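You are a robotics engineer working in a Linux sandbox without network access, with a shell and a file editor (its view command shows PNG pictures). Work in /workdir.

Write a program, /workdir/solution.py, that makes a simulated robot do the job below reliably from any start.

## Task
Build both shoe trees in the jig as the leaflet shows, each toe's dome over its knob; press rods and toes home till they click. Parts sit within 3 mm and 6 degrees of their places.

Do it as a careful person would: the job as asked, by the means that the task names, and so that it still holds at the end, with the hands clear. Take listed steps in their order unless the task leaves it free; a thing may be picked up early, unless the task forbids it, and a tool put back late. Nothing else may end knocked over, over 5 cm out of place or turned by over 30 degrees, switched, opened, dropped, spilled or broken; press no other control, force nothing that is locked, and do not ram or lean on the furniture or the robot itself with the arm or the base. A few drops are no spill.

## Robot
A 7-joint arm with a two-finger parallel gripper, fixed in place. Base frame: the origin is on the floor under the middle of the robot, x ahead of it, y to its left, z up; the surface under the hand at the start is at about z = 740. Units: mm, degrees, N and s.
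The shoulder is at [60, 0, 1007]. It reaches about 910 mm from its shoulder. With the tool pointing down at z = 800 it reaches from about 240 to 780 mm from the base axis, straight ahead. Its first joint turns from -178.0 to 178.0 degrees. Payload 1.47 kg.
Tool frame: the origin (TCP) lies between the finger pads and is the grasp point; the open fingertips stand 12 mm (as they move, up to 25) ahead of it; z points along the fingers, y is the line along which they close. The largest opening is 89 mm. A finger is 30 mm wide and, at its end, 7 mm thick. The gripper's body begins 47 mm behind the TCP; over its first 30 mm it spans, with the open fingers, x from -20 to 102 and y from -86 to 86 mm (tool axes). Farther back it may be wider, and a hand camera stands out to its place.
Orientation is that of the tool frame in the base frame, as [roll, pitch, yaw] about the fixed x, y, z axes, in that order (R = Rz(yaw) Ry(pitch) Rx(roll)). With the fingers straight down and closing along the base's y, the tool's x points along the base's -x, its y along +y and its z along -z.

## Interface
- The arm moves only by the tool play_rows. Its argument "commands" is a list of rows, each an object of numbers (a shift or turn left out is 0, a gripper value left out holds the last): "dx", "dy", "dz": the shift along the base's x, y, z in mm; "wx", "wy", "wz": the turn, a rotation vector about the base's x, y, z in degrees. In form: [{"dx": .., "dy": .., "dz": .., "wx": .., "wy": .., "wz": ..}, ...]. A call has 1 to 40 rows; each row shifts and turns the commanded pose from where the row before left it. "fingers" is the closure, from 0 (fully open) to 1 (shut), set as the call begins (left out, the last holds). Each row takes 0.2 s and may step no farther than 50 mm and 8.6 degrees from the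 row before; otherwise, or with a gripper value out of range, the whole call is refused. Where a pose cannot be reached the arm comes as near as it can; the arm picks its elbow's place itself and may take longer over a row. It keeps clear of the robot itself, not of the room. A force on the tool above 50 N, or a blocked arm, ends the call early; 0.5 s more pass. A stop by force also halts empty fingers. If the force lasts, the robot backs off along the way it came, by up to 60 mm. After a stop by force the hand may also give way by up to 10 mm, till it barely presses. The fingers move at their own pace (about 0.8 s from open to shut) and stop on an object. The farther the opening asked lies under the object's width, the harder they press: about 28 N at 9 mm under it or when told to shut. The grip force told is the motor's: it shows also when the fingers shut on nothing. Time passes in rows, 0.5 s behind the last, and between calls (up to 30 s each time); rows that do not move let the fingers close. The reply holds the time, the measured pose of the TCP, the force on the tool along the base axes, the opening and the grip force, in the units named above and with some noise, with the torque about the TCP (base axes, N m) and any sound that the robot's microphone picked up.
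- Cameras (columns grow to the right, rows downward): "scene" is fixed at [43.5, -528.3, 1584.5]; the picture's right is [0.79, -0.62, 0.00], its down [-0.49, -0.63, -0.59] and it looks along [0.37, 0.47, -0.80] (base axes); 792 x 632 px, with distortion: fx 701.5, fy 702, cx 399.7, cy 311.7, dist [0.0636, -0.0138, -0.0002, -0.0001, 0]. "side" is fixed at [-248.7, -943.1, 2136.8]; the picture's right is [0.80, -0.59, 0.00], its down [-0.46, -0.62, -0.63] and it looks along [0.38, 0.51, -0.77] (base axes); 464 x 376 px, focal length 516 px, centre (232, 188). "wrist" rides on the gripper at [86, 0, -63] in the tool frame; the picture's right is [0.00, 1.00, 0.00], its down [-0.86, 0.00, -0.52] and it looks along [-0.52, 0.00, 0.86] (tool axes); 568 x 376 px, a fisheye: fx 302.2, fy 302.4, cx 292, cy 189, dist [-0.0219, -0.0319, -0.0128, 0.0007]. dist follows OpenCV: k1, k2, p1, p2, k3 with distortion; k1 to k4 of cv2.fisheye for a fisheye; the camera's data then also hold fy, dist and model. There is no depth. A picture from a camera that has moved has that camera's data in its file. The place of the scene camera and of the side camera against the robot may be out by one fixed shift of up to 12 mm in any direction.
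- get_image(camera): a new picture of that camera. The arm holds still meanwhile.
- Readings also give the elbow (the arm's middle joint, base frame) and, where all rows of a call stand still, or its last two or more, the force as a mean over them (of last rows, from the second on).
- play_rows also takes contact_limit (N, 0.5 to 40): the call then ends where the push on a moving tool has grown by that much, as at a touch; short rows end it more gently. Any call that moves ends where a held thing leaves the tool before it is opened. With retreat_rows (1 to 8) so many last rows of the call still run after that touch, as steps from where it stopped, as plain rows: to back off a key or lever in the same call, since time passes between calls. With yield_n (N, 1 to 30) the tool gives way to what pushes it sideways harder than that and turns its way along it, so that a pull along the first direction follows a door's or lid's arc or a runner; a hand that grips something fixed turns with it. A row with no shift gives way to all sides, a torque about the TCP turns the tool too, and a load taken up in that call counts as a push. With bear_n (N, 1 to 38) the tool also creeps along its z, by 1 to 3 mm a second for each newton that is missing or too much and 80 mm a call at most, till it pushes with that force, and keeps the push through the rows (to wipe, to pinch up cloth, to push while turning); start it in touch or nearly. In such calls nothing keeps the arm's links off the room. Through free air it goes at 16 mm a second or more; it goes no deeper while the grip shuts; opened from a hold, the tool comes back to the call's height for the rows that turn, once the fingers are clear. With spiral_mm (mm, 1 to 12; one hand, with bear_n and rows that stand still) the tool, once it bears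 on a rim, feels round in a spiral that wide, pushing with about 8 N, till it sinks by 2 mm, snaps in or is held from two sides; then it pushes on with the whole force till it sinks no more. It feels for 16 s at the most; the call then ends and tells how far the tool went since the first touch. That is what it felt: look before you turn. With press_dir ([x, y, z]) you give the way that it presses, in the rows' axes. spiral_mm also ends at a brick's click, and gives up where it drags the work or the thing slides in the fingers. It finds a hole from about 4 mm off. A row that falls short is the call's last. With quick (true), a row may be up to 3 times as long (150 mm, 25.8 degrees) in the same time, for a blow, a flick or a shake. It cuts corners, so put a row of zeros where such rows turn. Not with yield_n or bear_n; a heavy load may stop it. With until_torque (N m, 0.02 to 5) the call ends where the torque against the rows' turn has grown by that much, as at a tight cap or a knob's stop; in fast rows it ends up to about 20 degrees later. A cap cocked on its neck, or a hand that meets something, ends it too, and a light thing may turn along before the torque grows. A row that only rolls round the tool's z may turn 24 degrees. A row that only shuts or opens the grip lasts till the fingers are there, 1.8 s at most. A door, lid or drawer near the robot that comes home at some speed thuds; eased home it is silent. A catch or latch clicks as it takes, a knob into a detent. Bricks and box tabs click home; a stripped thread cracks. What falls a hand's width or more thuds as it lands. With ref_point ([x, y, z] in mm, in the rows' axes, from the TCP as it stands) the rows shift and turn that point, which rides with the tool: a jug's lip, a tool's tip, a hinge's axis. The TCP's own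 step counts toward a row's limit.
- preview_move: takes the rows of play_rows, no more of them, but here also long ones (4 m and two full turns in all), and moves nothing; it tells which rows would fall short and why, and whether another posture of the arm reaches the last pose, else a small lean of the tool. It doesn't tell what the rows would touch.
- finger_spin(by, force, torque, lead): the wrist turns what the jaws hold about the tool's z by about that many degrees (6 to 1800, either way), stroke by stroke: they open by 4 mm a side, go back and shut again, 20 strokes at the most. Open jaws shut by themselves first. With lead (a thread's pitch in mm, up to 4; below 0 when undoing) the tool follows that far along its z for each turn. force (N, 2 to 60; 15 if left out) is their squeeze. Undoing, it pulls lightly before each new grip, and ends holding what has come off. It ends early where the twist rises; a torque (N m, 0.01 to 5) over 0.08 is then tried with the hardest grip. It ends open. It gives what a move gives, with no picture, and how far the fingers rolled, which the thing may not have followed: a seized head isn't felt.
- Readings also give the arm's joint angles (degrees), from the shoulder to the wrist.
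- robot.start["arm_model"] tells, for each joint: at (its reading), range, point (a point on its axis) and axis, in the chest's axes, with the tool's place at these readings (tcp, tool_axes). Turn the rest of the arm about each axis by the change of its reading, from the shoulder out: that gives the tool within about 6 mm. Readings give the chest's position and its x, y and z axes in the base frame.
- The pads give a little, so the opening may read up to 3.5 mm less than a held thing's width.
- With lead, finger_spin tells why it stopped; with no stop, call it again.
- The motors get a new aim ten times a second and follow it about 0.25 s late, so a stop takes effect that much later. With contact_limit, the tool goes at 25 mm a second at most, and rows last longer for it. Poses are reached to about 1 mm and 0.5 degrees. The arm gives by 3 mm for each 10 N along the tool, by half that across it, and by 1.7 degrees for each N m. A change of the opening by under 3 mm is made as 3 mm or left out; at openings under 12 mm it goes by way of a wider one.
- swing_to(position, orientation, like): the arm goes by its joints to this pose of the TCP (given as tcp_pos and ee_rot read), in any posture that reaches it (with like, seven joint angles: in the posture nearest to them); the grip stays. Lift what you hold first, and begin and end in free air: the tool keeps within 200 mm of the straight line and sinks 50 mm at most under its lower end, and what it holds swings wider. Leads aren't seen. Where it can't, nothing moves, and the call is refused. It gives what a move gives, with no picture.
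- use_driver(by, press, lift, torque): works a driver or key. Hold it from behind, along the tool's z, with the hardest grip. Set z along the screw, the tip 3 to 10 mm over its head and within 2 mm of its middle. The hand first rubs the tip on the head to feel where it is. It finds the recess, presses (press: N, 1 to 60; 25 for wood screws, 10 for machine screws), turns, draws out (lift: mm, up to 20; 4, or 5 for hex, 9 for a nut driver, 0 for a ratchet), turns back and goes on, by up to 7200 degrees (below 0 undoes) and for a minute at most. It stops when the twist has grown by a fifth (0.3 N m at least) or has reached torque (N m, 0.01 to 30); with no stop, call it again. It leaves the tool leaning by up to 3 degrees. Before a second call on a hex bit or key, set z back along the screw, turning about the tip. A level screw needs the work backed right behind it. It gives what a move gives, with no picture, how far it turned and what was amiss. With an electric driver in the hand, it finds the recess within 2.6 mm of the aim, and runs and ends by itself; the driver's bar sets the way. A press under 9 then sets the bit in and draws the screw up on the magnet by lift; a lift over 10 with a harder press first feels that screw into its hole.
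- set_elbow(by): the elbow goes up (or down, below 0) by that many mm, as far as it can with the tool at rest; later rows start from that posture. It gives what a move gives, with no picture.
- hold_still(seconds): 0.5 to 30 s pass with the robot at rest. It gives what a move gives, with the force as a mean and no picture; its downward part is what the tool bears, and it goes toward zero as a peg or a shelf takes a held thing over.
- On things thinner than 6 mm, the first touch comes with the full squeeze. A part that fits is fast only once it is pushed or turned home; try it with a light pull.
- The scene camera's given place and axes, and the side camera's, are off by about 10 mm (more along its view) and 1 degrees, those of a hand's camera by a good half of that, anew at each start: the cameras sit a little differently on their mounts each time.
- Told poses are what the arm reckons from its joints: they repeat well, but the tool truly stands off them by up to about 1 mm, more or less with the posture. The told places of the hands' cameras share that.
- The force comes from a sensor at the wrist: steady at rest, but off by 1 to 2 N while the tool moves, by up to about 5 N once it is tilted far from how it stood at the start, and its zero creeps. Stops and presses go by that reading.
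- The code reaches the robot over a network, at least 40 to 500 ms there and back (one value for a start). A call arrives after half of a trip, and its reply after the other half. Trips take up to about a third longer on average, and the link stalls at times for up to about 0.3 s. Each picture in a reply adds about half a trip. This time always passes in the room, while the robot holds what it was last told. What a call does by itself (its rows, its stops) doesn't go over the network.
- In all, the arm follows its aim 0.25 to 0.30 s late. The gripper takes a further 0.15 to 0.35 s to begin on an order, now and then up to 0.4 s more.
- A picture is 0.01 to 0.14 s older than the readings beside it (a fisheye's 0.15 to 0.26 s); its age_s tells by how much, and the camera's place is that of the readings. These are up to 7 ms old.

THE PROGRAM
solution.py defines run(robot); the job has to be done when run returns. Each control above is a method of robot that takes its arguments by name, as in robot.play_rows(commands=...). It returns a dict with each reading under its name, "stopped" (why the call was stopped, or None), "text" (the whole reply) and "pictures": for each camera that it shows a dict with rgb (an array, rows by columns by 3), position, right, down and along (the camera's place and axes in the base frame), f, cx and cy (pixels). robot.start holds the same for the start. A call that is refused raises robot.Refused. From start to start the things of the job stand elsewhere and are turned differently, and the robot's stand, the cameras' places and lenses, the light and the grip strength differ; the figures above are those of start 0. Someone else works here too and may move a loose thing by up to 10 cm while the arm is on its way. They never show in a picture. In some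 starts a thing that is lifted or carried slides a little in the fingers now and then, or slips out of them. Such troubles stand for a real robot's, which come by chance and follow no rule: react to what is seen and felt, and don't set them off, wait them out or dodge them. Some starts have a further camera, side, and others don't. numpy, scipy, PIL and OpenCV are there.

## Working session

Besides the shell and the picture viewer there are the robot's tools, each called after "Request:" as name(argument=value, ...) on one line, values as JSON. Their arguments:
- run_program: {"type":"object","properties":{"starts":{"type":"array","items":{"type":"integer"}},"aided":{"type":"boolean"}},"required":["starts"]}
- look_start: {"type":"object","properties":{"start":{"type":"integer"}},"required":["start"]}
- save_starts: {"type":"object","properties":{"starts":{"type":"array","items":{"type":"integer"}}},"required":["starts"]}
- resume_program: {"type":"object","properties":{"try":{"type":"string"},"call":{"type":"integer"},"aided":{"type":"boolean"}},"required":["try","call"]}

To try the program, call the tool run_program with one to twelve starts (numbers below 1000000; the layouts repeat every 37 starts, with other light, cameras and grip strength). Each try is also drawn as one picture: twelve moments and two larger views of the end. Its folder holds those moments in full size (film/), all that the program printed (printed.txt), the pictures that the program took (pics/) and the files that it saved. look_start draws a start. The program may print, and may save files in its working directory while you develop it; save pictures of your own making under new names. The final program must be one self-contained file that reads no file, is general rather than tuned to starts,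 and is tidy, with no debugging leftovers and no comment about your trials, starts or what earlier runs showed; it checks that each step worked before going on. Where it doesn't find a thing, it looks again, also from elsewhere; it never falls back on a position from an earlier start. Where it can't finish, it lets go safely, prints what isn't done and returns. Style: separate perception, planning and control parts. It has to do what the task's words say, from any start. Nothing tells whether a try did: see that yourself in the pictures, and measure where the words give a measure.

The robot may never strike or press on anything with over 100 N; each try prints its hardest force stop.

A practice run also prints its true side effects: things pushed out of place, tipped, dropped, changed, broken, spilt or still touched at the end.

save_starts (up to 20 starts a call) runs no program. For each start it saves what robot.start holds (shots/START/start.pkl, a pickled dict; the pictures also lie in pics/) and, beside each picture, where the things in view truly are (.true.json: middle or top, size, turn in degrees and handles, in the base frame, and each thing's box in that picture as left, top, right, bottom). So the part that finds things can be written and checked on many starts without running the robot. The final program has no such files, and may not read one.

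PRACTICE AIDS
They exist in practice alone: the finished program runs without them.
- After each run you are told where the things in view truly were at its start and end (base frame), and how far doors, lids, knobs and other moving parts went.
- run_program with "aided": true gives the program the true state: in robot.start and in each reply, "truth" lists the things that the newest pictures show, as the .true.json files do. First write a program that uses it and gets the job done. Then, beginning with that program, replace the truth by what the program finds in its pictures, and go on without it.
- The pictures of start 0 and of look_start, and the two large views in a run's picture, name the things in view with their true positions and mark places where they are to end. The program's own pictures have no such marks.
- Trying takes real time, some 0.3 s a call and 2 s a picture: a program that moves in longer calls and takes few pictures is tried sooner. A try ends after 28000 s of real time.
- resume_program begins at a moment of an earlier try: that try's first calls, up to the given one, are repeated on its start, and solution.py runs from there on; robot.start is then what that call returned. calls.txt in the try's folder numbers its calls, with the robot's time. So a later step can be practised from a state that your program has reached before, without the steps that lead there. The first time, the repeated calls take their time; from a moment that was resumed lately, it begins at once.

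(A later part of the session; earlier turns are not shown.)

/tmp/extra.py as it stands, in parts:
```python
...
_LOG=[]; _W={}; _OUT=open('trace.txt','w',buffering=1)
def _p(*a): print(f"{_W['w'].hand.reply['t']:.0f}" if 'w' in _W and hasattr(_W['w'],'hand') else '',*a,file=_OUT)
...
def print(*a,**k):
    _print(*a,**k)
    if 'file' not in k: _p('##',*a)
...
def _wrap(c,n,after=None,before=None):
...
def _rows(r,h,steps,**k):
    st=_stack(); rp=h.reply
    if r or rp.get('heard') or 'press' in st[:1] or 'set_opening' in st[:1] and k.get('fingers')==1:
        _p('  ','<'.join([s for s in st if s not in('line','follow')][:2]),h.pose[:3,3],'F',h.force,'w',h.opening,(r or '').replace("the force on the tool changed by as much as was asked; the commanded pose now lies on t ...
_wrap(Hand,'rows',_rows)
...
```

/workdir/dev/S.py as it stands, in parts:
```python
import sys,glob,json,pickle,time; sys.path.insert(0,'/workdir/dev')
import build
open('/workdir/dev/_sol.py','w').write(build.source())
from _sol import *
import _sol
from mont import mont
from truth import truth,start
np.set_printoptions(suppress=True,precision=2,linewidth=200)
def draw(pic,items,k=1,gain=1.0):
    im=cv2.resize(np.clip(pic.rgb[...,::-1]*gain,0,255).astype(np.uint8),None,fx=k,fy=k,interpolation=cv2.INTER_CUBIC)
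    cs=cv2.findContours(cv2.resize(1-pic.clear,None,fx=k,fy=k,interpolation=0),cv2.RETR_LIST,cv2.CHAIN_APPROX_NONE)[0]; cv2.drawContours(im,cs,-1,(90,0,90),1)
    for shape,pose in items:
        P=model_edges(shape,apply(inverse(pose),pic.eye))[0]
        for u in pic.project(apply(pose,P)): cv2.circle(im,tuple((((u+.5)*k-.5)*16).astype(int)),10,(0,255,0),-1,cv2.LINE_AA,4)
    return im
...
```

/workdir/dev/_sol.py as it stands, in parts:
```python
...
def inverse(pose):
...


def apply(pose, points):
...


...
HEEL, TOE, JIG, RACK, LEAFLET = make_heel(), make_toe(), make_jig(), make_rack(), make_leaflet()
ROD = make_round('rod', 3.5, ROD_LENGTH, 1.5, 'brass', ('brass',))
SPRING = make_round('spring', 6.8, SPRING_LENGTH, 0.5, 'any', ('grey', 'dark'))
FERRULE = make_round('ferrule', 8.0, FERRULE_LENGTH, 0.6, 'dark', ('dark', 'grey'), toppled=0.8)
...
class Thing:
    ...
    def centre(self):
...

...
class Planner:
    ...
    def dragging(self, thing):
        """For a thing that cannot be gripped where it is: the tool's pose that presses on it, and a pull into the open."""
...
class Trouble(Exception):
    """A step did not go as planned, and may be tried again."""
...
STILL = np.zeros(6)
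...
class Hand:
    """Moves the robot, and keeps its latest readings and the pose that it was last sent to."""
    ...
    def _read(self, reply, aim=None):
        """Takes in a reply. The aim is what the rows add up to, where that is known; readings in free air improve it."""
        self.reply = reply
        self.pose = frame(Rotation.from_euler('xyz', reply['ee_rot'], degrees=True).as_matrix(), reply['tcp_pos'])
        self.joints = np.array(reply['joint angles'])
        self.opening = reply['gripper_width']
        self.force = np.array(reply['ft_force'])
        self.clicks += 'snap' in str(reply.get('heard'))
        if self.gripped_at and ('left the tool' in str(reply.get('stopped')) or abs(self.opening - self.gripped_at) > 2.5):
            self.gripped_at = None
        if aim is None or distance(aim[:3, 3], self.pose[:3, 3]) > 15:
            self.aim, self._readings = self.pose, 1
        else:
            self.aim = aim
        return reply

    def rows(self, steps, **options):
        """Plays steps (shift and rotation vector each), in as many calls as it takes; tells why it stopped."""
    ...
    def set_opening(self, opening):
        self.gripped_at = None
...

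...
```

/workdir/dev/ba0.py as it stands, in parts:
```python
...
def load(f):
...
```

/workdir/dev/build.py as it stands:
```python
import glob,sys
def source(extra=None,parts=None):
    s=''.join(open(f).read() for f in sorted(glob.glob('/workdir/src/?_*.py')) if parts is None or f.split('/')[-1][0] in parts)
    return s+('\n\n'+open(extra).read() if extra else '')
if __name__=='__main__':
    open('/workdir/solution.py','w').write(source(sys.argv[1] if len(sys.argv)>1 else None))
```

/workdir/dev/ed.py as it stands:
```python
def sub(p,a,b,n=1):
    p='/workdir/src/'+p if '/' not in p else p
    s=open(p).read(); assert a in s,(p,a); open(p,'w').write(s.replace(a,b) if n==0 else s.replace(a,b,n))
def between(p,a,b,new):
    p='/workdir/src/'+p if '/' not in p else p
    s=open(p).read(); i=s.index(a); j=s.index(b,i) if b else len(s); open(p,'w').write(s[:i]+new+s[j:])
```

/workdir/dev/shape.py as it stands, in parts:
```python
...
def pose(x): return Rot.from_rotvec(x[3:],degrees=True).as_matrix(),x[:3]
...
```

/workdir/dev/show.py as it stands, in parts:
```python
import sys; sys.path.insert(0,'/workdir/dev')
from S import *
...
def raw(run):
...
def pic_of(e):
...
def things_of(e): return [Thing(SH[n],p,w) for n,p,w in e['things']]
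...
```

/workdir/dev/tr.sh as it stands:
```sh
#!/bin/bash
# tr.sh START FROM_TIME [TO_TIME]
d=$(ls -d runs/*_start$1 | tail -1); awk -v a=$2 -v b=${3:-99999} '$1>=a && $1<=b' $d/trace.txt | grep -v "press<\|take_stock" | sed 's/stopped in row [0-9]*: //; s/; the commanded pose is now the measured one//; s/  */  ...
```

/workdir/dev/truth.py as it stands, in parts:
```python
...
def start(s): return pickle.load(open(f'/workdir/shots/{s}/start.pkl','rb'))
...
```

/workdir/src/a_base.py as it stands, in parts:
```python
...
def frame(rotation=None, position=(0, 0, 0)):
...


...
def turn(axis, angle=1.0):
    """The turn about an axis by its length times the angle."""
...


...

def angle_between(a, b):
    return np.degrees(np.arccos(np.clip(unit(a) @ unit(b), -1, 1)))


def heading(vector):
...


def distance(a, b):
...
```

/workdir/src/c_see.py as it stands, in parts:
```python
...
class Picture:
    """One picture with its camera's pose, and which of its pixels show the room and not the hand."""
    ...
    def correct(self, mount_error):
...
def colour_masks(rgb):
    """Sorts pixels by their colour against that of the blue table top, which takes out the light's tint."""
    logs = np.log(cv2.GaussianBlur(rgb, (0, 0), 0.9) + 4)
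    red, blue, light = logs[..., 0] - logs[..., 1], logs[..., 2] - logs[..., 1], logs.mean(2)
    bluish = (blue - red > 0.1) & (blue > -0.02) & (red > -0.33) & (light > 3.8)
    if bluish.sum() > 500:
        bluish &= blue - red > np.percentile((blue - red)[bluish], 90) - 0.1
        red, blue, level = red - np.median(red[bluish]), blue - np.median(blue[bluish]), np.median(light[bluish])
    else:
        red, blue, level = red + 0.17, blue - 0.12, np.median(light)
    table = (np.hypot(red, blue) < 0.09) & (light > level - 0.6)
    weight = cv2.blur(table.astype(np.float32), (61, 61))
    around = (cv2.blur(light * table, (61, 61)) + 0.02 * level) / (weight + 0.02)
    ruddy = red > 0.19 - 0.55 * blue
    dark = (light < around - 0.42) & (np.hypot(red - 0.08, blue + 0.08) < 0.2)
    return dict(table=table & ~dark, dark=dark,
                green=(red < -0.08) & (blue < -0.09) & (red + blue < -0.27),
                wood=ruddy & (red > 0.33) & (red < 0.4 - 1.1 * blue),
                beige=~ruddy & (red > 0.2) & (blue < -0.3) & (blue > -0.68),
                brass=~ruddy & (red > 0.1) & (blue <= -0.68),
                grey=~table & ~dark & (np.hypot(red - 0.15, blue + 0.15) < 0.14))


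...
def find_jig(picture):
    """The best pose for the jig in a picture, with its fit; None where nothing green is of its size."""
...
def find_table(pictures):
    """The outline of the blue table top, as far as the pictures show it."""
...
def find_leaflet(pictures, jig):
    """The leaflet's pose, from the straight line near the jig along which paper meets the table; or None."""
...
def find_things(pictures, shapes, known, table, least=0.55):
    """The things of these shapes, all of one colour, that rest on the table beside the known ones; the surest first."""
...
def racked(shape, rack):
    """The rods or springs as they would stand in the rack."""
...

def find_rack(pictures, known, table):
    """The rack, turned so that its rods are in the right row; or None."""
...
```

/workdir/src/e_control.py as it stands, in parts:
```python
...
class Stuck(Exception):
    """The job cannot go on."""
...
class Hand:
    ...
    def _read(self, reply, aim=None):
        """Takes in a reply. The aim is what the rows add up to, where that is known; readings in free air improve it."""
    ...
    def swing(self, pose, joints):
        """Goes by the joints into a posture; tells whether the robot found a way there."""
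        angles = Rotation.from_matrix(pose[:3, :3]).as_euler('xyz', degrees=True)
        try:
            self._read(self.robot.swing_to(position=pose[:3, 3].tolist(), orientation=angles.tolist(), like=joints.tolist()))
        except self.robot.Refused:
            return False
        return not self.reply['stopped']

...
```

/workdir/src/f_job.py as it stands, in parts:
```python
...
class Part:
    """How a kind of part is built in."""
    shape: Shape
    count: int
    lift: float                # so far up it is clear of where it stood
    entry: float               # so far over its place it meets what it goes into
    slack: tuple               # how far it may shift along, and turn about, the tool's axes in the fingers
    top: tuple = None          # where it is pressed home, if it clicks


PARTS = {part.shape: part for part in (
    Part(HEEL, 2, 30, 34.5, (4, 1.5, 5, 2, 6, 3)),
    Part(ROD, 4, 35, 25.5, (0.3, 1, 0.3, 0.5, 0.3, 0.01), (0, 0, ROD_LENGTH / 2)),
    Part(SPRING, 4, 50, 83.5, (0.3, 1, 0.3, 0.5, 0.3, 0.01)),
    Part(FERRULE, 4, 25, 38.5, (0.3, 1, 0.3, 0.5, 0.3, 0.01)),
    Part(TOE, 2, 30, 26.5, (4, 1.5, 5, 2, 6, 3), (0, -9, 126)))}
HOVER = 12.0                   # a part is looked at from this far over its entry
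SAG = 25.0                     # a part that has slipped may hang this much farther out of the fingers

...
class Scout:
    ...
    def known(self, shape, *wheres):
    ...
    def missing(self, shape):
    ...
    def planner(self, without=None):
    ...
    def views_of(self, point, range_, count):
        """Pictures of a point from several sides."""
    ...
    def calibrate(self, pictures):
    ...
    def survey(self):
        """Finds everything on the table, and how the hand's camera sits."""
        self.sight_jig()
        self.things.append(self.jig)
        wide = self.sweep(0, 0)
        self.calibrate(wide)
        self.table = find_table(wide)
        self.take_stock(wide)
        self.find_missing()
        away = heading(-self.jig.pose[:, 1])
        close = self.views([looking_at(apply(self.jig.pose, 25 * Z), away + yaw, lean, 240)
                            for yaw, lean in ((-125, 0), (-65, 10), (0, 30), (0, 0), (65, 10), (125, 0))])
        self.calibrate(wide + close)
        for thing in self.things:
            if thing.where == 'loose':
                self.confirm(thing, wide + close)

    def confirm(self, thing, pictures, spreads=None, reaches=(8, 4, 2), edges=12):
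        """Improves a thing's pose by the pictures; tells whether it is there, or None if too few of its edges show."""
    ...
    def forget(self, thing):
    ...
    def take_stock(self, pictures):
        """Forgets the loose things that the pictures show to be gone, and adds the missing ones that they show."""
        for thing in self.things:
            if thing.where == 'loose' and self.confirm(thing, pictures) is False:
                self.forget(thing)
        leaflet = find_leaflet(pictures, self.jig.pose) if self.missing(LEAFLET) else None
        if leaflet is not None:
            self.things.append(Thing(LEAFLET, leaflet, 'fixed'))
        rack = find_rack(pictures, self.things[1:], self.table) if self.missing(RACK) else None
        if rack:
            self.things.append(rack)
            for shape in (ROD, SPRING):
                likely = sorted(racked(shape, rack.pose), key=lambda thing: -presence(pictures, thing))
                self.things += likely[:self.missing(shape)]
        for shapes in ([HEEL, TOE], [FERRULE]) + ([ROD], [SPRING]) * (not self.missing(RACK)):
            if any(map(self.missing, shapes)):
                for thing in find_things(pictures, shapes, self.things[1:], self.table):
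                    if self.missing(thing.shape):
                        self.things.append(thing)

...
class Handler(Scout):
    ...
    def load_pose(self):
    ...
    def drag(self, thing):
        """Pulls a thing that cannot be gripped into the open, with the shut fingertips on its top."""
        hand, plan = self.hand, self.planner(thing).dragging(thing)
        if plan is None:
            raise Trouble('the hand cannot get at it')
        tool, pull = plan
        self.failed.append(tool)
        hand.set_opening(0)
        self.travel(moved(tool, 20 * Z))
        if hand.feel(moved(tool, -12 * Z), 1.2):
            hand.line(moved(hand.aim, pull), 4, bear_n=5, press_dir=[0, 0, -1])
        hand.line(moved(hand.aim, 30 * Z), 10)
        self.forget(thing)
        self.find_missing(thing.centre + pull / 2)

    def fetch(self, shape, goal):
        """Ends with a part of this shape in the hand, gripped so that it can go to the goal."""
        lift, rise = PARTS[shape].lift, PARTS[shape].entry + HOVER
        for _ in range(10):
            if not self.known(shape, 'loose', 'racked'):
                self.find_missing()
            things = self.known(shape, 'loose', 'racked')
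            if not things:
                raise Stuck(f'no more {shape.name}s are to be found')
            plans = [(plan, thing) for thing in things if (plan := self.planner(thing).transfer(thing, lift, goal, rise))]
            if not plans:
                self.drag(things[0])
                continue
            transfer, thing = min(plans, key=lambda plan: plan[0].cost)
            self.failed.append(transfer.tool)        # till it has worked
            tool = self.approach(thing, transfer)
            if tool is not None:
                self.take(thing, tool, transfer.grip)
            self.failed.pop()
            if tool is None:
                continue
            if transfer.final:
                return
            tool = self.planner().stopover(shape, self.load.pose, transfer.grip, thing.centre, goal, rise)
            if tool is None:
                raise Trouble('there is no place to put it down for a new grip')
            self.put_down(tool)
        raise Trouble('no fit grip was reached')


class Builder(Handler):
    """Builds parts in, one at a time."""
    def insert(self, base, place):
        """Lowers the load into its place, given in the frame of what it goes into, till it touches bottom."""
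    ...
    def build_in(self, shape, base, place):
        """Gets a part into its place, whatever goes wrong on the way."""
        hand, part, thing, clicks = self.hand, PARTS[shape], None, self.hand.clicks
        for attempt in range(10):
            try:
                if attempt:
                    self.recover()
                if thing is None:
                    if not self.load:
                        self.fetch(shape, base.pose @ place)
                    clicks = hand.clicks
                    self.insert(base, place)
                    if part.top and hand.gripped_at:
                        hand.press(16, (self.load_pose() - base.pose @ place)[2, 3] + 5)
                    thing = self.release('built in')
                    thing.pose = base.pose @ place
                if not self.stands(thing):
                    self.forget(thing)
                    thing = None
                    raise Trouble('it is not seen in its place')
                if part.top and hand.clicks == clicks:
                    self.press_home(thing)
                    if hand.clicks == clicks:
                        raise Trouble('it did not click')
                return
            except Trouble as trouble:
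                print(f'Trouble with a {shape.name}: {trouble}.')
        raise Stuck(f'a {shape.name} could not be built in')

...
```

```bash
cd /workdir; cat > /tmp/e5.py <<'EOF'
import sys; sys.path.insert(0,'/workdir/dev')
from ed import *
between('c_see.py','    """Sorts pixels by their colour','    table = (np.hypot','''    """Sorts pixels by their colour against that of the table top, the bluest large surface; that takes out the light's tint."""
    logs = np.log(cv2.GaussianBlur(rgb, (0, 0), 0.9) + 4)
    red, blue, light = logs[..., 0] - logs[..., 1], logs[..., 2] - logs[..., 1], logs.mean(2)
    lit = light >= min(3.8, np.median(light))
    bluest = lit & (np.abs(blue - red - np.percentile((blue - red)[lit], 93)) < 0.08)
    red, blue, level = red - np.median(red[bluest]), blue - np.median(blue[bluest]), np.median(light[bluest])
''')
sub('f_job.py',"""        self.table = find_table(wide)
""","""        self.table = find_table(wide)
        if self.table is None:
            raise Stuck('the table was not made out')
""")
sub('e_control.py',"""        angles = Rotation.from_matrix(pose[:3, :3]).as_euler('xyz', degrees=True)
        try:
            self._read(self.robot.swing_to(position=pose[:3, 3].tolist(), orientation=angles.tolist(), like=joints.tolist()))
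""","""        try:
            self._read(self.robot.swing_to(position=pose[:3, 3].tolist(), orientation=roll_pitch_yaw(pose), like=joints.tolist()))
""")
sub('a_base.py',"def angle_between(",'''def roll_pitch_yaw(pose):
    yaw = heading(pose[:, 0])
    rest = turn(Z, -yaw) @ pose
    return [float(heading(rest[1, 1:3] * (1, -1))), float(heading(rest[[0, 2], 0] * (1, -1))), float(yaw)]


def angle_between(''')
EOF
python3 /tmp/e5.py; cat > dev/t_shots.py <<'EOF'
import sys; sys.path.insert(0,'/workdir/dev')
from S import *
for R in list(Rotation.random(50))+[Rotation.from_euler('xyz',[30,90,10],degrees=True)]:
    assert np.allclose(Rotation.from_euler('xyz',roll_pitch_yaw(frame(R.as_matrix())),degrees=True).as_matrix(),R.as_matrix())
bad=0
for d in sorted(glob.glob('/workdir/shots/*'),key=lambda s:int(s.split('/')[-1])):
    st=pickle.load(open(d+'/start.pkl','rb')); out=[]
    T=json.load(open(d+'/pics/000_scene.true.json')); T=T['things'] if isinstance(T,dict) else T
    J=[t for t in T if 'jig' in t['name']]
    res={cam:find_jig(Picture(data)) for cam,data in st['pictures'].items() if cam!='wrist'}
    txt={c:r and (r[0][:2,3].round(),round(heading(r[0][:,0])),round(r[1].support,2),r[1].edges) for c,r in res.items()}
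    r=res['scene']
    if r is None or r[1].support<0.6 or (J and distance(J[0]['centre'][:2],r[0][:2,3])>35): print(d[-4:],J and J[0]['centre'],txt)
EOF
python3 dev/t_shots.py; cat > /tmp/t5.py <<'EOF'
import sys; sys.path.insert(0,'/workdir/dev')
from show import *
L=raw('43'); P=[pic_of(e) for e in L]; J=things_of(L[0])[1]
me,J.pose,fit=calibrate(P,J.pose,np.eye(4)); [p.correct(me) for p in P]
tb=find_table(P); K=[J,Thing(LEAFLET,find_leaflet(P,J.pose))]; r=find_rack(P,K,tb); K+=[r]+racked(ROD,r.pose)+racked(SPRING,r.pose); print(K[1].pose[:3,3],K[3].centre)
for sh in ([HEEL,TOE],[FERRULE]):
    for t in find_things(P,sh,K,tb): print(t.shape.name,t.centre)
EOF
python3 /tmp/t5.py
```

```text
/118 [] {'scene': (array([450.,   4.]), 91, 0.56, 56), 'side': (array([443., -13.]), 90, 1.0, 84)}
[ 613.79 -126.51  739.92] [ 539.77 -402.79  799.22]
toe [427.02 134.92 753.44]
heel [483.16 238.13 774.79]
toe [663.74 209.37 754.82]
heel [313.44 284.53 774.76]
ferrule [ 451.44 -578.63  745.98]
ferrule [ 278.89 -417.13  745.94]
ferrule [ 390.67 -407.57  745.94]
ferrule [ 829.72 -726.37  746.  ]
ferrule [ 409.21 -364.89  745.95]
```

```bash
cd /workdir; cat > /tmp/e6.py <<'EOF'
import sys; sys.path.insert(0,'/workdir/dev')
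from ed import *
f='f_job.py'
sub(f,"                    if self.missing(thing.shape):\n","                    if self.missing(thing.shape) and distance(thing.centre, self.arm.shoulder) < REACH:\n")
sub(f,"SAG = 25.0 ","REACH = 950.0                  # nothing farther from the shoulder can be one of the job's things\nSAG = 25.0 ")
sub(f,"""            if not plans:
                self.drag(things[0])
                continue
""","""            if not plans:
                self.drag(min(things, key=lambda thing: distance(thing.centre, self.arm.shoulder)))
                continue
""")
sub(f,"""        hand, plan = self.hand, self.planner(thing).dragging(thing)
        if plan is None:
""","""        if not self.confirm(thing, self.views_of(thing.centre, 220, 2)):
            self.forget(thing)
            raise Trouble('it is not where it was')
        hand, plan = self.hand, self.planner(thing).dragging(thing)
        if plan is None:
""")
sub('/workdir/dev/log.py',"rp.get('heard',''))","rp.get('heard',''),h.joints.round() if r and 'blocked' in r else '')")
EOF
python3 /tmp/e6.py; cat > dev/x_drop.py <<'EOF'
import random as _rnd
_D=dict(armed=False); _follow=Hand.follow
def _dfollow(h,poses,stride=40.0,swing=7.5,**k):
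    w=_W['w']
    if not (_D['armed'] and w.load and h.gripped_at and len(poses)>5 and _rnd.random()<0.6): return _follow(h,poses,stride,swing,**k)
    _D['armed']=False
    L=np.cumsum([0]+[distance(a[:3,3],b[:3,3]) for a,b in zip(poses,poses[1:])]); n=max(1,int(np.searchsorted(L,_rnd.uniform(0.15,1)*L[-1])))
    _follow(h,poses[:n],stride,swing,**k); _p('DROP',w.load.shape.name,apply(inverse(w.jig.pose)@w.load_pose(),w.load.shape.centre))
    h.set_opening(min(88,h.opening+8)); h.rows([STILL]*3,fingers=1.0); _D['n']=len(_LOG)
    return 'left the tool'
Hand.follow=_dfollow
def _fm(r,w,near=None):
    if 'n' in _D:
        n=_D.pop('n'); seen={}
        for e in _LOG[n:]:
            tr=e['truth']; 
            for t in (tr['things'] if isinstance(tr,dict) else tr) or []:
                nm=t['name'].split()[-1].replace('block',t['name'].split()[0])
                if nm in('heel','toe','rod','spring','ferrule') and not any(k.shape.name==nm and k.where!='loose' and distance(k.centre,t['centre'])<12 for k in w.things) and (t.get('tilt',0)>3 or nm=='heel' or t['centre'][2]>750):
                    seen[nm,tuple(np.round(np.array(t['centre'])/3))]=t
        for (nm,_),t in seen.items():
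            if nm==_D['name']: _p('LANDED',nm,apply(inverse(w.jig.pose),t['centre']),'tilt',t.get('tilt'),'found' if any(k.shape.name==nm and distance(k.centre,t['centre'])<10 for k in w.things) else 'NOT FOUND','pics',n,len(_LOG))
_wrap(Scout,'find_missing',_fm)
_bi=Builder.build_in
def _build(b,shape,base,place):
    _D.update(armed=_rnd.random()<_D['p'],name=shape.name)
    c=apply(base.pose@place,(0,0,0))
    below={SPRING:ROD,FERRULE:SPRING,TOE:FERRULE}.get(shape)
    if below and sum(distance(t.centre[:2],c[:2])<(20 if shape is TOE else 6) for t in b.known(below,'built in'))<(2 if shape is TOE else 1): _D['armed']=True; skip=True
    else: skip=False
    try:
        if skip:
            return
        _bi(b,shape,base,place)
    except Stuck as e:
        print('STUCK',e); PARTS[shape].count-=max(0,b.missing(shape))
        for t in b.known(shape,'loose')[:1]:
            if 'could not' in str(e): t.where='fixed'
        if b.load: b.hand.set_opening(80); b.load=None
Builder.build_in=_build; _D['p']=0.75
EOF
cat dev/log.py dev/x_drop.py > /tmp/extra.py; python3 dev/build.py /tmp/extra.py
```

```text
(no output)
```

Request:
run_program(starts=[43,52,53,54], aided=true)

```text
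start 43: the program ran to its end; ended at 2628 s after 1331 calls; force stops 0; side effects: none; picture: runs/022_start43/film.png
truly, at the start (base frame, mm): heel block middle [482.0, 245.0, 775.0], turned -166.0 degrees; coil spring middle [474.0, -293.0, 790.0], turned 99.0 degrees; spring ferrule middle [452.0, -580.0, 746.0], turned 92.0 degrees; coil spring middle [480.0, -333.0, 790.0], turned 99.0 degrees; spring ferrule middle [391.0, -408.0, 746.0], turned 142.0 degrees; heel block middle [309.0, 290.0, 775.0], turned -145.0 degrees; coil spring middle [487.0, -372.0, 790.0], turned 99.0 degrees; spring ferrule middle [409.0, -365.0, 746.0], turned 16.0 degrees; coil spring middle [493.0, -412.0, 790.0], turned 99.0 degrees; spring ferrule middle [278.0, -418.0, 746.0], turned 167.0 degrees; brass rod middle [521.0, -286.0, 799.0], turned 99.0 degrees; brass rod middle [528.0, -325.0, 799.0], turned 99.0 degrees; toe block middle [664.0, 209.0, 755.0], turned -135.0 degrees; brass rod middle [534.0, -365.0, 799.0], turned 99.0 degrees; brass rod middle [541.0, -404.0, 799.0], turned 99.0 degrees; toe block middle [427.0, 134.0, 755.0], turned -108.0 degrees
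truly, at the end (base frame, mm): heel block middle [441.0, -25.0, 791.0], turned -89.0 degrees; coil spring middle [450.0, -189.0, 848.0], turned -72.0 degrees; spring ferrule middle [489.0, -316.0, 775.0], turned -68.0 degrees; coil spring middle [450.0, -161.0, 848.0], turned -73.0 degrees; spring ferrule middle [450.0, -162.0, 877.0], turned -158.0 degrees; heel block middle [441.0, -175.0, 791.0], turned -89.0 degrees; coil spring middle [528.0, -340.0, 774.0], turned 52.0 degrees; spring ferrule middle [428.0, -181.0, 832.0], turned 95.0 degrees; coil spring middle [451.0, -39.0, 848.0], turned 85.0 degrees; spring ferrule middle [451.0, -188.0, 877.0], turned 76.0 degrees; brass rod middle [450.0, -39.0, 855.0], turned 120.0 degrees; brass rod middle [450.0, -161.0, 855.0], turned -44.0 degrees; toe block middle [448.0, -175.0, 946.0], turned -90.0 degrees; brass rod middle [450.0, -189.0, 855.0], turned 151.0 degrees; brass rod middle [450.0, -11.0, 855.0], turned 137.0 degrees; toe block middle [424.0, 135.0, 755.0], turned -105.0 degrees
Trouble with a heel: it slipped in the fingers.
Trouble with a heel: no fit grip was reached.
Trouble with a rod: it slipped in the fingers.
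Trouble with a rod: no fit grip was reached.
Trouble with a spring: it slipped in the fingers.
Trouble with a spring: it slipped in the fingers.
Trouble with a spring: it is not where it was.
Trouble with a spring: it is not where it was.
Trouble with a spring: it is not where it was.
Trouble with a spring: it is not where it was.
Trouble with a spring: it is not where it was.
Trouble with a spring: it is not where it was.
Trouble with a spring: it is not where it was.
Trouble with a spring: it is not where it was.
Trouble with a spring: it is not where it was.
Trouble with a spring: it is not where it was.
STUCK a spring could not be built in
Trouble with a ferrule: it slipped in the fingers.
Trouble with a ferrule: it is not seen in its place.
Trouble with a ferrule: it slipped in the fingers.
Trouble with a ferrule: it is not where it was.
STUCK no more ferrules are to be found
Both shoe trees are built.

start 52: the program ran to its end; ended at 1091 s after 609 calls; force stops 0; side effects: st ferrule3 on the floor; picture: runs/022_start52/film.png
truly, at the start (base frame, mm): heel block middle [319.0, 558.0, 775.0], turned 169.0 degrees; coil spring middle [654.0, 228.0, 790.0], turned 132.0 degrees; spring ferrule middle [372.0, 225.0, 746.0], turned 105.0 degrees; coil spring middle [681.0, 199.0, 790.0], turned 132.0 degrees; spring ferrule middle [588.0, 351.0, 746.0], turned -32.0 degrees; heel block middle [248.0, 293.0, 775.0], turned 48.0 degrees; coil spring middle [708.0, 169.0, 790.0], turned 132.0 degrees; spring ferrule middle [505.0, 421.0, 746.0], turned -38.0 degrees; coil spring middle [735.0, 139.0, 790.0], turned 132.0 degrees; spring ferrule middle [468.0, 150.0, 746.0], turned 38.0 degrees; brass rod middle [690.0, 260.0,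 799.0], turned 132.0 degrees; brass rod middle [717.0, 231.0, 799.0], turned 132.0 degrees; toe block middle [216.0, 428.0, 755.0], turned -43.0 degrees; brass rod middle [743.0, 201.0, 799.0], turned 132.0 degrees; brass rod middle [770.0, 171.0, 799.0], turned 132.0 degrees; toe block middle [160.0, 637.0, 755.0], turned -129.0 degrees
truly, at the end (base frame, mm): heel block middle [365.0, 401.0, 791.0], turned -45.0 degrees; coil spring middle [361.0, 416.0, 848.0], turned 68.0 degrees; spring ferrule middle [381.0, 398.0, 877.0], turned -169.0 degrees; coil spring middle [467.0, 311.0, 848.0], turned -2.0 degrees; spring ferrule middle [487.0, 291.0, 877.0], turned -166.0 degrees; heel block middle [470.0, 294.0, 791.0], turned -44.0 degrees; coil spring middle [488.0, 291.0, 848.0], turned 152.0 degrees; spring ferrule middle [467.0, 311.0, 877.0], turned 5.0 degrees; coil spring middle [382.0, 397.0, 848.0], turned 62.0 degrees; spring ferrule middle [-325.0, -455.0, 7.0], turned 45.0 degrees; brass rod middle [487.0, 291.0, 855.0], turned 119.0 degrees; brass rod middle [467.0, 311.0, 855.0], turned -45.0 degrees; toe block middle [216.0, 427.0, 755.0], turned -43.0 degrees; brass rod middle [381.0, 397.0, 855.0], turned -105.0 degrees; brass rod middle [361.0, 417.0, 855.0], turned 150.0 degrees; toe block middle [475.0, 299.0, 946.0], turned -44.0 degrees
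Trouble with a heel: it slipped in the fingers.
Trouble with a rod: it slipped in the fingers.
Trouble with a spring: it slipped in the fingers.
Trouble with a spring: it slipped in the fingers.
Trouble with a ferrule: it slipped in the fingers.
Trouble with a ferrule: it slipped in the fingers.
STUCK no more ferrules are to be found
Trouble with a toe: there is no clear way.
Trouble with a toe: it slipped in the fingers.
Both shoe trees are built.

start 53: the program ran to its end; ended at 7982 s after 3758 calls; force stops 0; side effects: none; picture: runs/022_start53/film.png
truly, at the start (base frame, mm): heel block middle [280.0, 519.0, 775.0], turned -79.0 degrees; coil spring middle [690.0, 259.0, 790.0], turned 114.0 degrees; spring ferrule middle [572.0, 168.0, 746.0], turned -82.0 degrees; coil spring middle [707.0, 223.0, 790.0], turned 114.0 degrees; spring ferrule middle [440.0, 220.0, 746.0], turned 80.0 degrees; heel block middle [176.0, 636.0, 775.0], turned 142.0 degrees; coil spring middle [724.0, 187.0, 790.0], turned 114.0 degrees; spring ferrule middle [739.0, -25.0, 746.0], turned 99.0 degrees; coil spring middle [740.0, 150.0, 790.0], turned 114.0 degrees; spring ferrule middle [557.0, 39.0, 746.0], turned -93.0 degrees; brass rod middle [734.0, 279.0, 799.0], turned 114.0 degrees; brass rod middle [751.0, 243.0, 799.0], turned 114.0 degrees; toe block middle [267.0, 355.0, 755.0], turned -116.0 degrees; brass rod middle [767.0, 206.0, 799.0], turned 114.0 degrees; brass rod middle [784.0, 170.0, 799.0], turned 114.0 degrees; toe block middle [353.0, 663.0, 755.0], turned -154.0 degrees
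truly, at the end (base frame, mm): heel block middle [541.0, 295.0, 791.0], turned -46.0 degrees; coil spring middle [433.0, 417.0, 848.0], turned 24.0 degrees; coil spring middle [559.0, 291.0, 848.0], turned -29.0 degrees; spring ferrule middle [433.0, 417.0, 877.0], turned -55.0 degrees; heel block middle [436.0, 401.0, 791.0], turned -45.0 degrees; coil spring middle [712.0, 244.0, 774.0], turned -137.0 degrees; spring ferrule middle [669.0, -45.0, 747.0], turned -157.0 degrees; coil spring middle [539.0, 311.0, 848.0], turned -164.0 degrees; brass rod middle [558.0, 291.0, 855.0], turned 104.0 degrees; brass rod middle [882.0, 295.0, 744.0], turned -166.0 degrees; toe block middle [546.0, 299.0, 946.0], turned -46.0 degrees; brass rod middle [433.0, 417.0, 855.0], turned -167.0 degrees; brass rod middle [538.0, 311.0, 855.0], turned -120.0 degrees; toe block middle [353.0, 663.0, 755.0], turned -154.0 degrees; shoe tree jig middle [495.0, 354.0, 765.0], turned -45.0 degrees
Trouble with a rod: it slipped in the fingers.
Trouble with a rod: it slipped in the fingers.
Trouble with a rod: no fit grip was reached.
Trouble with a rod: no fit grip was reached.
Trouble with a rod: no fit grip was reached.
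Trouble with a rod: no fit grip was reached.
Trouble with a rod: no fit grip was reached.
Trouble with a rod: no fit grip was reached.
Trouble with a rod: no fit grip was reached.
Trouble with a rod: no fit grip was reached.
Trouble with a rod: no fit grip was reached.
Trouble with a rod: no fit grip was reached.
STUCK a rod could not be built in
Trouble with a rod: no fit grip was reached.
Trouble with a rod: no fit grip was reached.
Trouble with a rod: no fit grip was reached.
Trouble with a rod: no fit grip was reached.
Trouble with a rod: no fit grip was reached.
Trouble with a rod: no fit grip was reached.
Trouble with a rod: no fit grip was reached.
Trouble with a rod: no fit grip was reached.
Trouble with a spring: it slipped in the fingers.
Trouble with a spring: it slipped in the fingers.
Trouble with a spring: it is not where it was.
Trouble with a ferrule: it slipped in the fingers.
Trouble with a toe: it slipped in the fingers.
Both shoe trees are built.

start 54: the program ran to its end; ended at 5289 s after 2690 calls; force stops 0; side effects: none; picture: runs/022_start54/film.png
truly, at the start (base frame, mm): heel block middle [259.0, 252.0, 775.0], turned -75.0 degrees; coil spring middle [581.0, 255.0, 790.0], turned 129.0 degrees; spring ferrule middle [674.0, 42.0, 746.0], turned 124.0 degrees; coil spring middle [606.0, 224.0, 790.0], turned 129.0 degrees; spring ferrule middle [381.0, 84.0, 746.0], turned 128.0 degrees; heel block middle [316.0, 506.0, 775.0], turned 35.0 degrees; coil spring middle [631.0, 192.0, 790.0], turned 129.0 degrees; spring ferrule middle [522.0, 189.0, 746.0], turned -131.0 degrees; coil spring middle [656.0, 161.0, 790.0], turned 129.0 degrees; spring ferrule middle [350.0, 138.0, 746.0], turned 86.0 degrees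; brass rod middle [619.0, 285.0, 799.0], turned 129.0 degrees; brass rod middle [644.0, 254.0, 799.0], turned 129.0 degrees; toe block middle [460.0, 428.0, 755.0], turned -32.0 degrees; brass rod middle [669.0, 222.0, 799.0], turned 129.0 degrees; brass rod middle [694.0, 191.0, 799.0], turned 129.0 degrees; toe block middle [164.0, 441.0, 755.0], turned 89.0 degrees
truly, at the end (base frame, mm): heel block middle [329.0, 365.0, 791.0], turned -45.0 degrees; coil spring middle [433.0, 276.0, 848.0], turned -16.0 degrees; spring ferrule middle [453.0, 255.0, 877.0], turned 26.0 degrees; coil spring middle [544.0, 174.0, 746.0], turned 88.0 degrees; spring ferrule middle [441.0, 263.0, 833.0], turned -44.0 degrees; heel block middle [436.0, 259.0, 791.0], turned -45.0 degrees; coil spring middle [453.0, 255.0, 848.0], turned -28.0 degrees; spring ferrule middle [432.0, 276.0, 877.0], turned -75.0 degrees; coil spring middle [647.0, 169.0, 790.0], turned 131.0 degrees; spring ferrule middle [348.0, 207.0, 747.0], turned 169.0 degrees; brass rod middle [432.0, 275.0, 855.0], turned -15.0 degrees; brass rod middle [346.0, 361.0, 855.0], turned -61.0 degrees; toe block middle [469.0, 431.0, 755.0], turned -27.0 degrees; brass rod middle [452.0, 255.0, 855.0], turned 149.0 degrees; brass rod middle [276.0, 427.0, 752.0], turned 179.0 degrees; toe block middle [441.0, 264.0, 946.0], turned -45.0 degrees
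Trouble with a rod: it slipped in the fingers.
Trouble with a rod: it slipped in the fingers.
Trouble with a rod: no fit grip was reached.
Trouble with a rod: no fit grip was reached.
Trouble with a rod: no fit grip was reached.
Trouble with a rod: no fit grip was reached.
Trouble with a rod: no fit grip was reached.
Trouble with a rod: it slipped in the fingers.
Trouble with a rod: it did not click.
Trouble with a rod: it is not seen in its place.
Trouble with a rod: it did not click.
Trouble with a rod: it is not seen in its place.
STUCK a rod could not be built in
Trouble with a spring: it slipped in the fingers.
Trouble with a spring: it slipped in the fingers.
Trouble with a spring: it is not where it was.
Trouble with a spring: it is not where it was.
Trouble with a spring: it is not where it was.
Trouble with a spring: it is not where it was.
Trouble with a spring: it is not where it was.
Trouble with a spring: it is not where it was.
Trouble with a spring: it is not where it was.
Trouble with a spring: it is not where it was.
Trouble with a spring: it is not where it was.
Trouble with a spring: it is not where it was.
STUCK a spring could not be built in
Trouble with a ferrule: it was not between the fingers.
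Trouble with a ferrule: it was not between the fingers.
Trouble with a ferrule: it was not between the fingers.
Trouble with a ferrule: it was not between the fingers.
Trouble with a ferrule: it was not between the fingers.
Trouble with a ferrule: it was not between the fingers.
Trouble with a ferrule: it was not between the fingers.
Trouble with a ferrule: it was not between the fingers.
Trouble with a ferrule: it slipped in the fingers.
Trouble with a ferrule: it slipped in the fingers.
Trouble with a ferrule: it is not seen in its place.
Trouble with a ferrule: it was not between the fingers.
Trouble with a ferrule: it was not between the fingers.
Trouble with a toe: it slipped in the fingers.
Trouble with a toe: the arm was held up on its way.
Both shoe trees are built.
```

```bash
cd /workdir; for s in 43 52 53 54; do echo "-- $s"; grep "DROP\|LANDED" runs/022_start$s/trace.txt | sed 's/  */ /g' | awk '/DROP/{print; n=0; next} {if(n++<2) print}' | cut -c1-90; done
```

```text
-- 43
72 DROP heel [112.6 -13.5 118. ]
86 LANDED heel [207.3 -65.6 19.9] tilt 69 found pics 13 15
86 LANDED heel [390. 141.8 33.8] tilt 0 found pics 13 15
634 DROP rod [ 90. 1.4 197.4]
650 LANDED rod [159.2 19.9 3.1] tilt 90 found pics 83 85
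1350 DROP spring [-146.1 -25. 189.2]
1368 LANDED spring [-144.9 -25.6 21.1] tilt 0 found pics 157 159
1480 DROP spring [-220.1 -48.7 133. ]
1496 LANDED spring [-240. -77.5 33.1] tilt 90 NOT FOUND pics 172 174
1496 LANDED spring [-144.9 -25.6 21.1] tilt 0 found pics 172 174
2047 DROP ferrule [-265.5 42.2 139.1]
2064 LANDED ferrule [-243.7 75.5 6.1] tilt 90 found pics 280 282
2373 DROP ferrule [-103.5 -83.8 177.9]
2421 LANDED ferrule [-215.9 -38.5 34.1] tilt 90 NOT FOUND pics 328 339
2421 LANDED ferrule [-80.8 22.3 91.1] tilt 180 NOT FOUND pics 328 339
-- 52
101 DROP heel [207.3 -61.4 108.1]
136 LANDED heel [223.9 -96.5 34.6] tilt 0 found pics 19 26
316 DROP rod [ 88.9 -2. 238.5]
330 LANDED rod [128.3 106.6 2.2] tilt 90 found pics 49 51
430 DROP spring [-161.7 -44.5 183.5]
444 LANDED spring [-195. -62.1 5.3] tilt 90 found pics 65 67
581 DROP spring [-186.2 -61.7 239.1]
611 LANDED spring [-224.7 -4.1 5.2] tilt 90 found pics 85 92
679 DROP ferrule [-78.8 36.3 189. ]
750 DROP ferrule [-69.3 9.5 187.6]
812 LANDED ferrule [ -40.9 1100.4 -735.5] tilt 90 NOT FOUND pics 110 125
982 DROP toe [379.5 -6.8 41. ]
998 LANDED toe [199. 95.3 14.3] tilt 103 found pics 153 155
998 LANDED toe [360.1 1.8 14.6] tilt 103 found pics 153 155
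-- 53
157 DROP rod [-231.3 -85. 161.3]
170 LANDED rod [-315.5 -231.6 3.7] tilt 90 found pics 24 26
234 DROP rod [-133.8 -53. 243.5]
250 LANDED rod [-315.5 -231.6 3.7] tilt 90 found pics 34 36
250 LANDED rod [-96.1 -67.8 3.4] tilt 90 found pics 34 36
7247 DROP spring [-139. -31.5 196.9]
7265 LANDED spring [-142.7 11.5 5.4] tilt 90 found pics 789 791
7338 DROP spring [-273.9 -45.2 189.2]
7412 LANDED spring [-142.7 11.5 5.4] tilt 90 found pics 799 815
7412 LANDED spring [-231.2 -75.4 33.5] tilt 90 NOT FOUND pics 799 815
7675 DROP ferrule [-412.1 76.4 126.6]
7692 LANDED ferrule [-404.9 159.5 6.3] tilt 90 found pics 847 849
7855 DROP toe [174.7 123.5 68.9]
7872 LANDED toe [162.9 132.8 14.1] tilt 103 found pics 867 869
7872 LANDED toe [ 318.9 -118.4 14.3] tilt 103 found pics 867 869
-- 54
152 DROP rod [-184.4 -93.2 160.2]
171 LANDED rod [-178.2 -202. 3.8] tilt 90 found pics 24 26
288 DROP rod [ -88.2 -101.6 156.2]
304 LANDED rod [-178.2 -202. 3.8] tilt 90 found pics 39 41
304 LANDED rod [ -58. -199.3 4. ] tilt 90 found pics 39 41
2731 DROP rod [ 47.3 -32.3 254.3]
2749 LANDED rod [-72.8 -95.3 11.9] tilt 100 found pics 334 336
2929 DROP spring [-181.9 -68.2 169.8]
2946 LANDED spring [-210. -3.3 5.6] tilt 90 found pics 357 359
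3020 DROP spring [-289.3 -76.9 152.4]
3108 LANDED spring [-210. -3.3 5.6] tilt 90 found pics 367 384
3108 LANDED spring [-287.9 -76.8 49.5] tilt 0 NOT FOUND pics 367 384
4429 DROP ferrule [-128.6 96.3 190.6]
4443 LANDED ferrule [-182.4 24.2 6.6] tilt 90 found pics 642 644
4513 DROP ferrule [-96. 134. 190.4]
4528 LANDED ferrule [-182.4 24.2 6.6] tilt 90 found pics 652 654
4528 LANDED ferrule [-49.4 107.6 6.8] tilt 90 found pics 652 654
5007 DROP toe [253.7 52.9 69.3]
5096 LANDED toe [ 23.3 -136.4 15.2] tilt 103 found pics 733 750
5096 LANDED toe [221.4 30.4 15.4] tilt 103 found pics 733 750
```

```bash
cd /workdir; f() { W=130 dev/tr.sh $1 $2 $3 | grep -v "truth-est\|inspect<\|explain\|set_opening<drag\|LANDED\|confirm<drag" | uniq | head -$4; }; echo 43 heel; f 43 86 330 22; echo 43 rod; f 43 650 1000 16; echo 53; f 53 330 700 18; echo 54; f 54 380 700 14
```

```text
43 heel
86 approach heel [313.2 284.5 775. ] cost 0.0 final True w 54 z [-0. -0. -1.]
95 #15 confirm<approach heel [-0.4 -0.3 0. 0. 0. -0.2 -0.1] 0.98 150
102 #16 confirm<take heel [ 0. -0.7 -0.4 0.1 0. -0.1 -0.2] 1.0 201
105 set_opening<grip [316.1 279.2 806.9] F [-0.1 0.1 0.2] w 53.6 
112 #18 confirm<insert jig [-0.3 -0.4 -0.1 -0.1 -0. 0. -0.2] 0.98 386
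122 feel<insert [ 453.6 -175.1 822.7] F [-0.1 0. 0. ] w 53.6 TOUCH 
122 inserted [ 0.1 -0.8 -0.1] w 53.6 tilt 0.1
126 #19 confirm<stands heel [ 0.6 0.2 0.1 0. 0.1 0.1 -0.2] 0.95 106
126 drag heel [513.2 103.9 765.3]
142 feel<drag [498.9 98.8 818.2] F [-0.1 -0.4 0.2] w 0.0 TOUCH 
154 drag heel [569.3 91.7 765.1]
172 feel<drag [572.1 76.7 817. ] F [-0.1 -0.2 0.3] w 0.0 TOUCH 
183 drag heel [530.9 144.3 764.7]
199 feel<drag [522.9 157.6 822.3] F [-0.7 0.1 0.5] w 0.0 TOUCH 
210 drag heel [555.4 98.4 765. ]
230 feel<drag [552.9 83.5 819. ] F [-0.2 0. 0.1] w 0.0 TOUCH 
241 drag heel [565.8 146.8 765. ]
260 feel<drag [568.9 161.6 823.3] F [-0.1 0.2 1.1] w 0.0 TOUCH 
271 drag heel [556.1 93. 764.8]
288 feel<drag [554.2 78.5 820.8] F [ 0.1 -0.3 0.9] w 0.0 TOUCH 
300 drag heel [565.2 138.2 765.2]
317 feel<drag [567.9 152.6 822.2] F [0.3 0.1 0.5] w 0.0 TOUCH 
43 rod
650 drag rod [429.4 58.3 743.5]
667 feel<drag [431.6 57.6 771.2] F [-0.2 0.1 -0.1] w 0.0 TOUCH 
679 drag rod [428.7 59. 743.5]
695 feel<drag [431.6 58.4 771.2] F [-0.7 0.1 2. ] w 0.0 TOUCH 
709 drag rod [428.7 59.1 743.6]
728 feel<drag [430.9 58.9 771.2] F [-0.3 0.3 -0.1] w 0.0 TOUCH 
736 !travel the arm was held up on its way [420.1 61.7 944.4] [ 0.3 0. -1. ]
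739 !travel the arm was held up on its way [409.5 74.4 944.4] [ 0.1 0.2 -1. ]
752 drag rod [428.7 59.1 743.5]
776 feel<drag [430.6 58.3 771. ] F [-1.2 0.7 2.3] w 0.0 TOUCH 
788 drag rod [425.4 62.3 743.4]
808 feel<drag [427.8 61.3 771.2] F [-0.4 0.4 0.2] w 0.0 TOUCH 
822 drag rod [424.5 62.3 743.4]
847 feel<drag [425.9 62.7 771.2] F [-0.3 0.4 0.3] w 0.0 TOUCH 
864 drag rod [424.7 62.4 743.5]
886 feel<drag [428.9 58.7 774.9] F [-0.9 0.4 0.1] w 0.0 TOUCH 
53
344 drag rod [612.3 337.9 743.4]
365 feel<drag [613. 336.3 771.5] F [ 0.2 -1. 1.1] w 0.0 TOUCH 
378 drag rod [617.2 345. 743.5]
399 feel<drag [618.6 343.2 771.7] F [ 0.3 -0.7 0.2] w 0.0 TOUCH 
414 drag rod [619.1 351.3 743.4]
436 feel<drag [620.5 349.2 771.4] F [ 0.1 -0.9 0.7] w 0.0 TOUCH 
450 drag rod [620.7 353.1 743.5]
468 feel<drag [622.8 351.3 771.6] F [-0.3 -0.8 1. ] w 0.0 TOUCH 
481 drag rod [620.5 353.1 743.5]
503 feel<drag [622. 352.1 771.7] F [ 0.4 -1.1 1. ] w 0.0 TOUCH 
516 drag rod [622. 356.8 743.5]
536 feel<drag [623.9 355.4 771.6] F [-0.1 -1. 0.9] w 0.0 TOUCH 
550 drag rod [621.5 359.1 743.5]
571 feel<drag [622.5 357.5 771.6] F [ 0.5 -1.2 1.4] w 0.0 TOUCH 
586 drag rod [622.3 362.1 743.5]
610 feel<drag [624.3 361.3 771.5] F [ 0.3 -1.1 1.5] w 0.0 TOUCH 
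626 drag rod [609.5 377.8 743.5]
649 feel<drag [611.9 378.1 771.7] F [ 0.8 -0.6 1.4] w 0.0 TOUCH 
54
412 drag rod [570.4 420. 743.2]
433 feel<drag [572.5 421.2 770.1] F [ 0. -0.4 0.5] w 0.0 TOUCH 
442 !travel the arm was held up on its way [580.6 405.1 944.4] [ 0.2 0.2 -1. ]
452 drag rod [563.4 402.3 743.5]
473 feel<drag [567.3 404. 770.4] F [ 0.1 -0.3 0.7] w 0.0 TOUCH 
483 !travel the arm was held up on its way [594. 390.2 944.4] [ 0.2 0.1 -1. ]
494 drag rod [571. 394.6 743.5]
516 feel<drag [571.9 396.4 770.2] F [-0.4 -0.7 0. ] w 0.0 TOUCH 
526 !travel the arm was held up on its way [571.4 382.8 944.4] [ 0.2 0.2 -1. ]
537 drag rod [568.4 384. 743.5]
560 feel<drag [567.1 385.8 770.4] F [-0.2 -0.5 -0.2] w 0.0 TOUCH 
593 drag rod [568.1 380.4 743.2]
614 feel<drag [567.5 381.7 770.3] F [-0.6 -0.4 0. ] w 0.0 TOUCH 
622 !travel the arm was held up on its way [601.3 373.6 944.4] [ 0.2 0.1 -1. ]
```

```bash
cd /workdir; grep -n "t *= *73[0-9]\| 73[0-9]\.[0-9] s\|^[0-9]* *73[0-9]" runs/022_start43/calls.txt | cut -c1-260 | head -8; sed -n '330,332p' runs/022_start43/calls.txt | cut -c1-300; grep -c "held up" runs/02[02]*/trace.txt; grep -h "blocked\|above\|50 N" runs/022*/trace.txt | cut -c1-220 | head -5; python3 dev/show.py 43 "[13,14,20,21]" 4 90
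```

```text
357:357 732.0 s play_rows
358:358 733.9 s play_rows
359:359 735.9 s play_rows
360:360 738.8 s play_rows
361:361 739.9 s swing_to
730:730 1545.1 s play_rows
731:731 1545.3 s get_image
732:732 1546.8 s swing_to
330 678.8 s play_rows
331 679.0 s get_image
332 682.2 s play_rows
runs/020_start39/trace.txt:0
runs/020_start42/trace.txt:2
runs/020_start43/trace.txt:0
runs/020_start45/trace.txt:0
runs/020_start46/trace.txt:0
runs/020_start48/trace.txt:0
runs/020_start49/trace.txt:0
runs/020_start50/trace.txt:0
runs/022_start43/trace.txt:8
runs/022_start52/trace.txt:0
runs/022_start53/trace.txt:0
runs/022_start54/trace.txt:20
5142    release<put_down [122.3 534.8 815.5] F [-1.2 -1.7 -1.7] w 88.8 stopped in row 6: the arm was blocked (arm near the robot's body); the commanded pose is now the measured one  [109.  66. -10.  59. -39. 107. 137.]
5148    travel<approach [123.8 534.2 814.9] F [-0.6 -1.5 -2.1] w 88.8 stopped in row 1: the arm was blocked (arm near the robot's body); the commanded pose is now the measured one  [109.  66. -10.  60. -39. 107. 137.]
5150    feel<recover [123.7 534.4 816.3] F [-0.5 -2.  -2.2] w 88.8 stopped in row 3: the arm was blocked (arm near the robot's body); the commanded pose is now the measured one  [109.  66. -10.  60. -39. 107. 137.]
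5150    travel<views [123.7 534.4 816.3] F [-0.5 -1.8 -2.1] w 88.8 stopped in row 1: the arm was blocked (arm near the robot's body); the commanded pose is now the measured one  [109.  66. -10.  60. -39. 107. 137.]
5152    travel<views [123.7 534.5 816.6] F [-0.7 -2.  -2.2] w 88.8 stopped in row 1: the arm was blocked (arm near the robot's body); the commanded pose is now the measured one  [109.  66. -11.  60. -39. 107. 137.]
```

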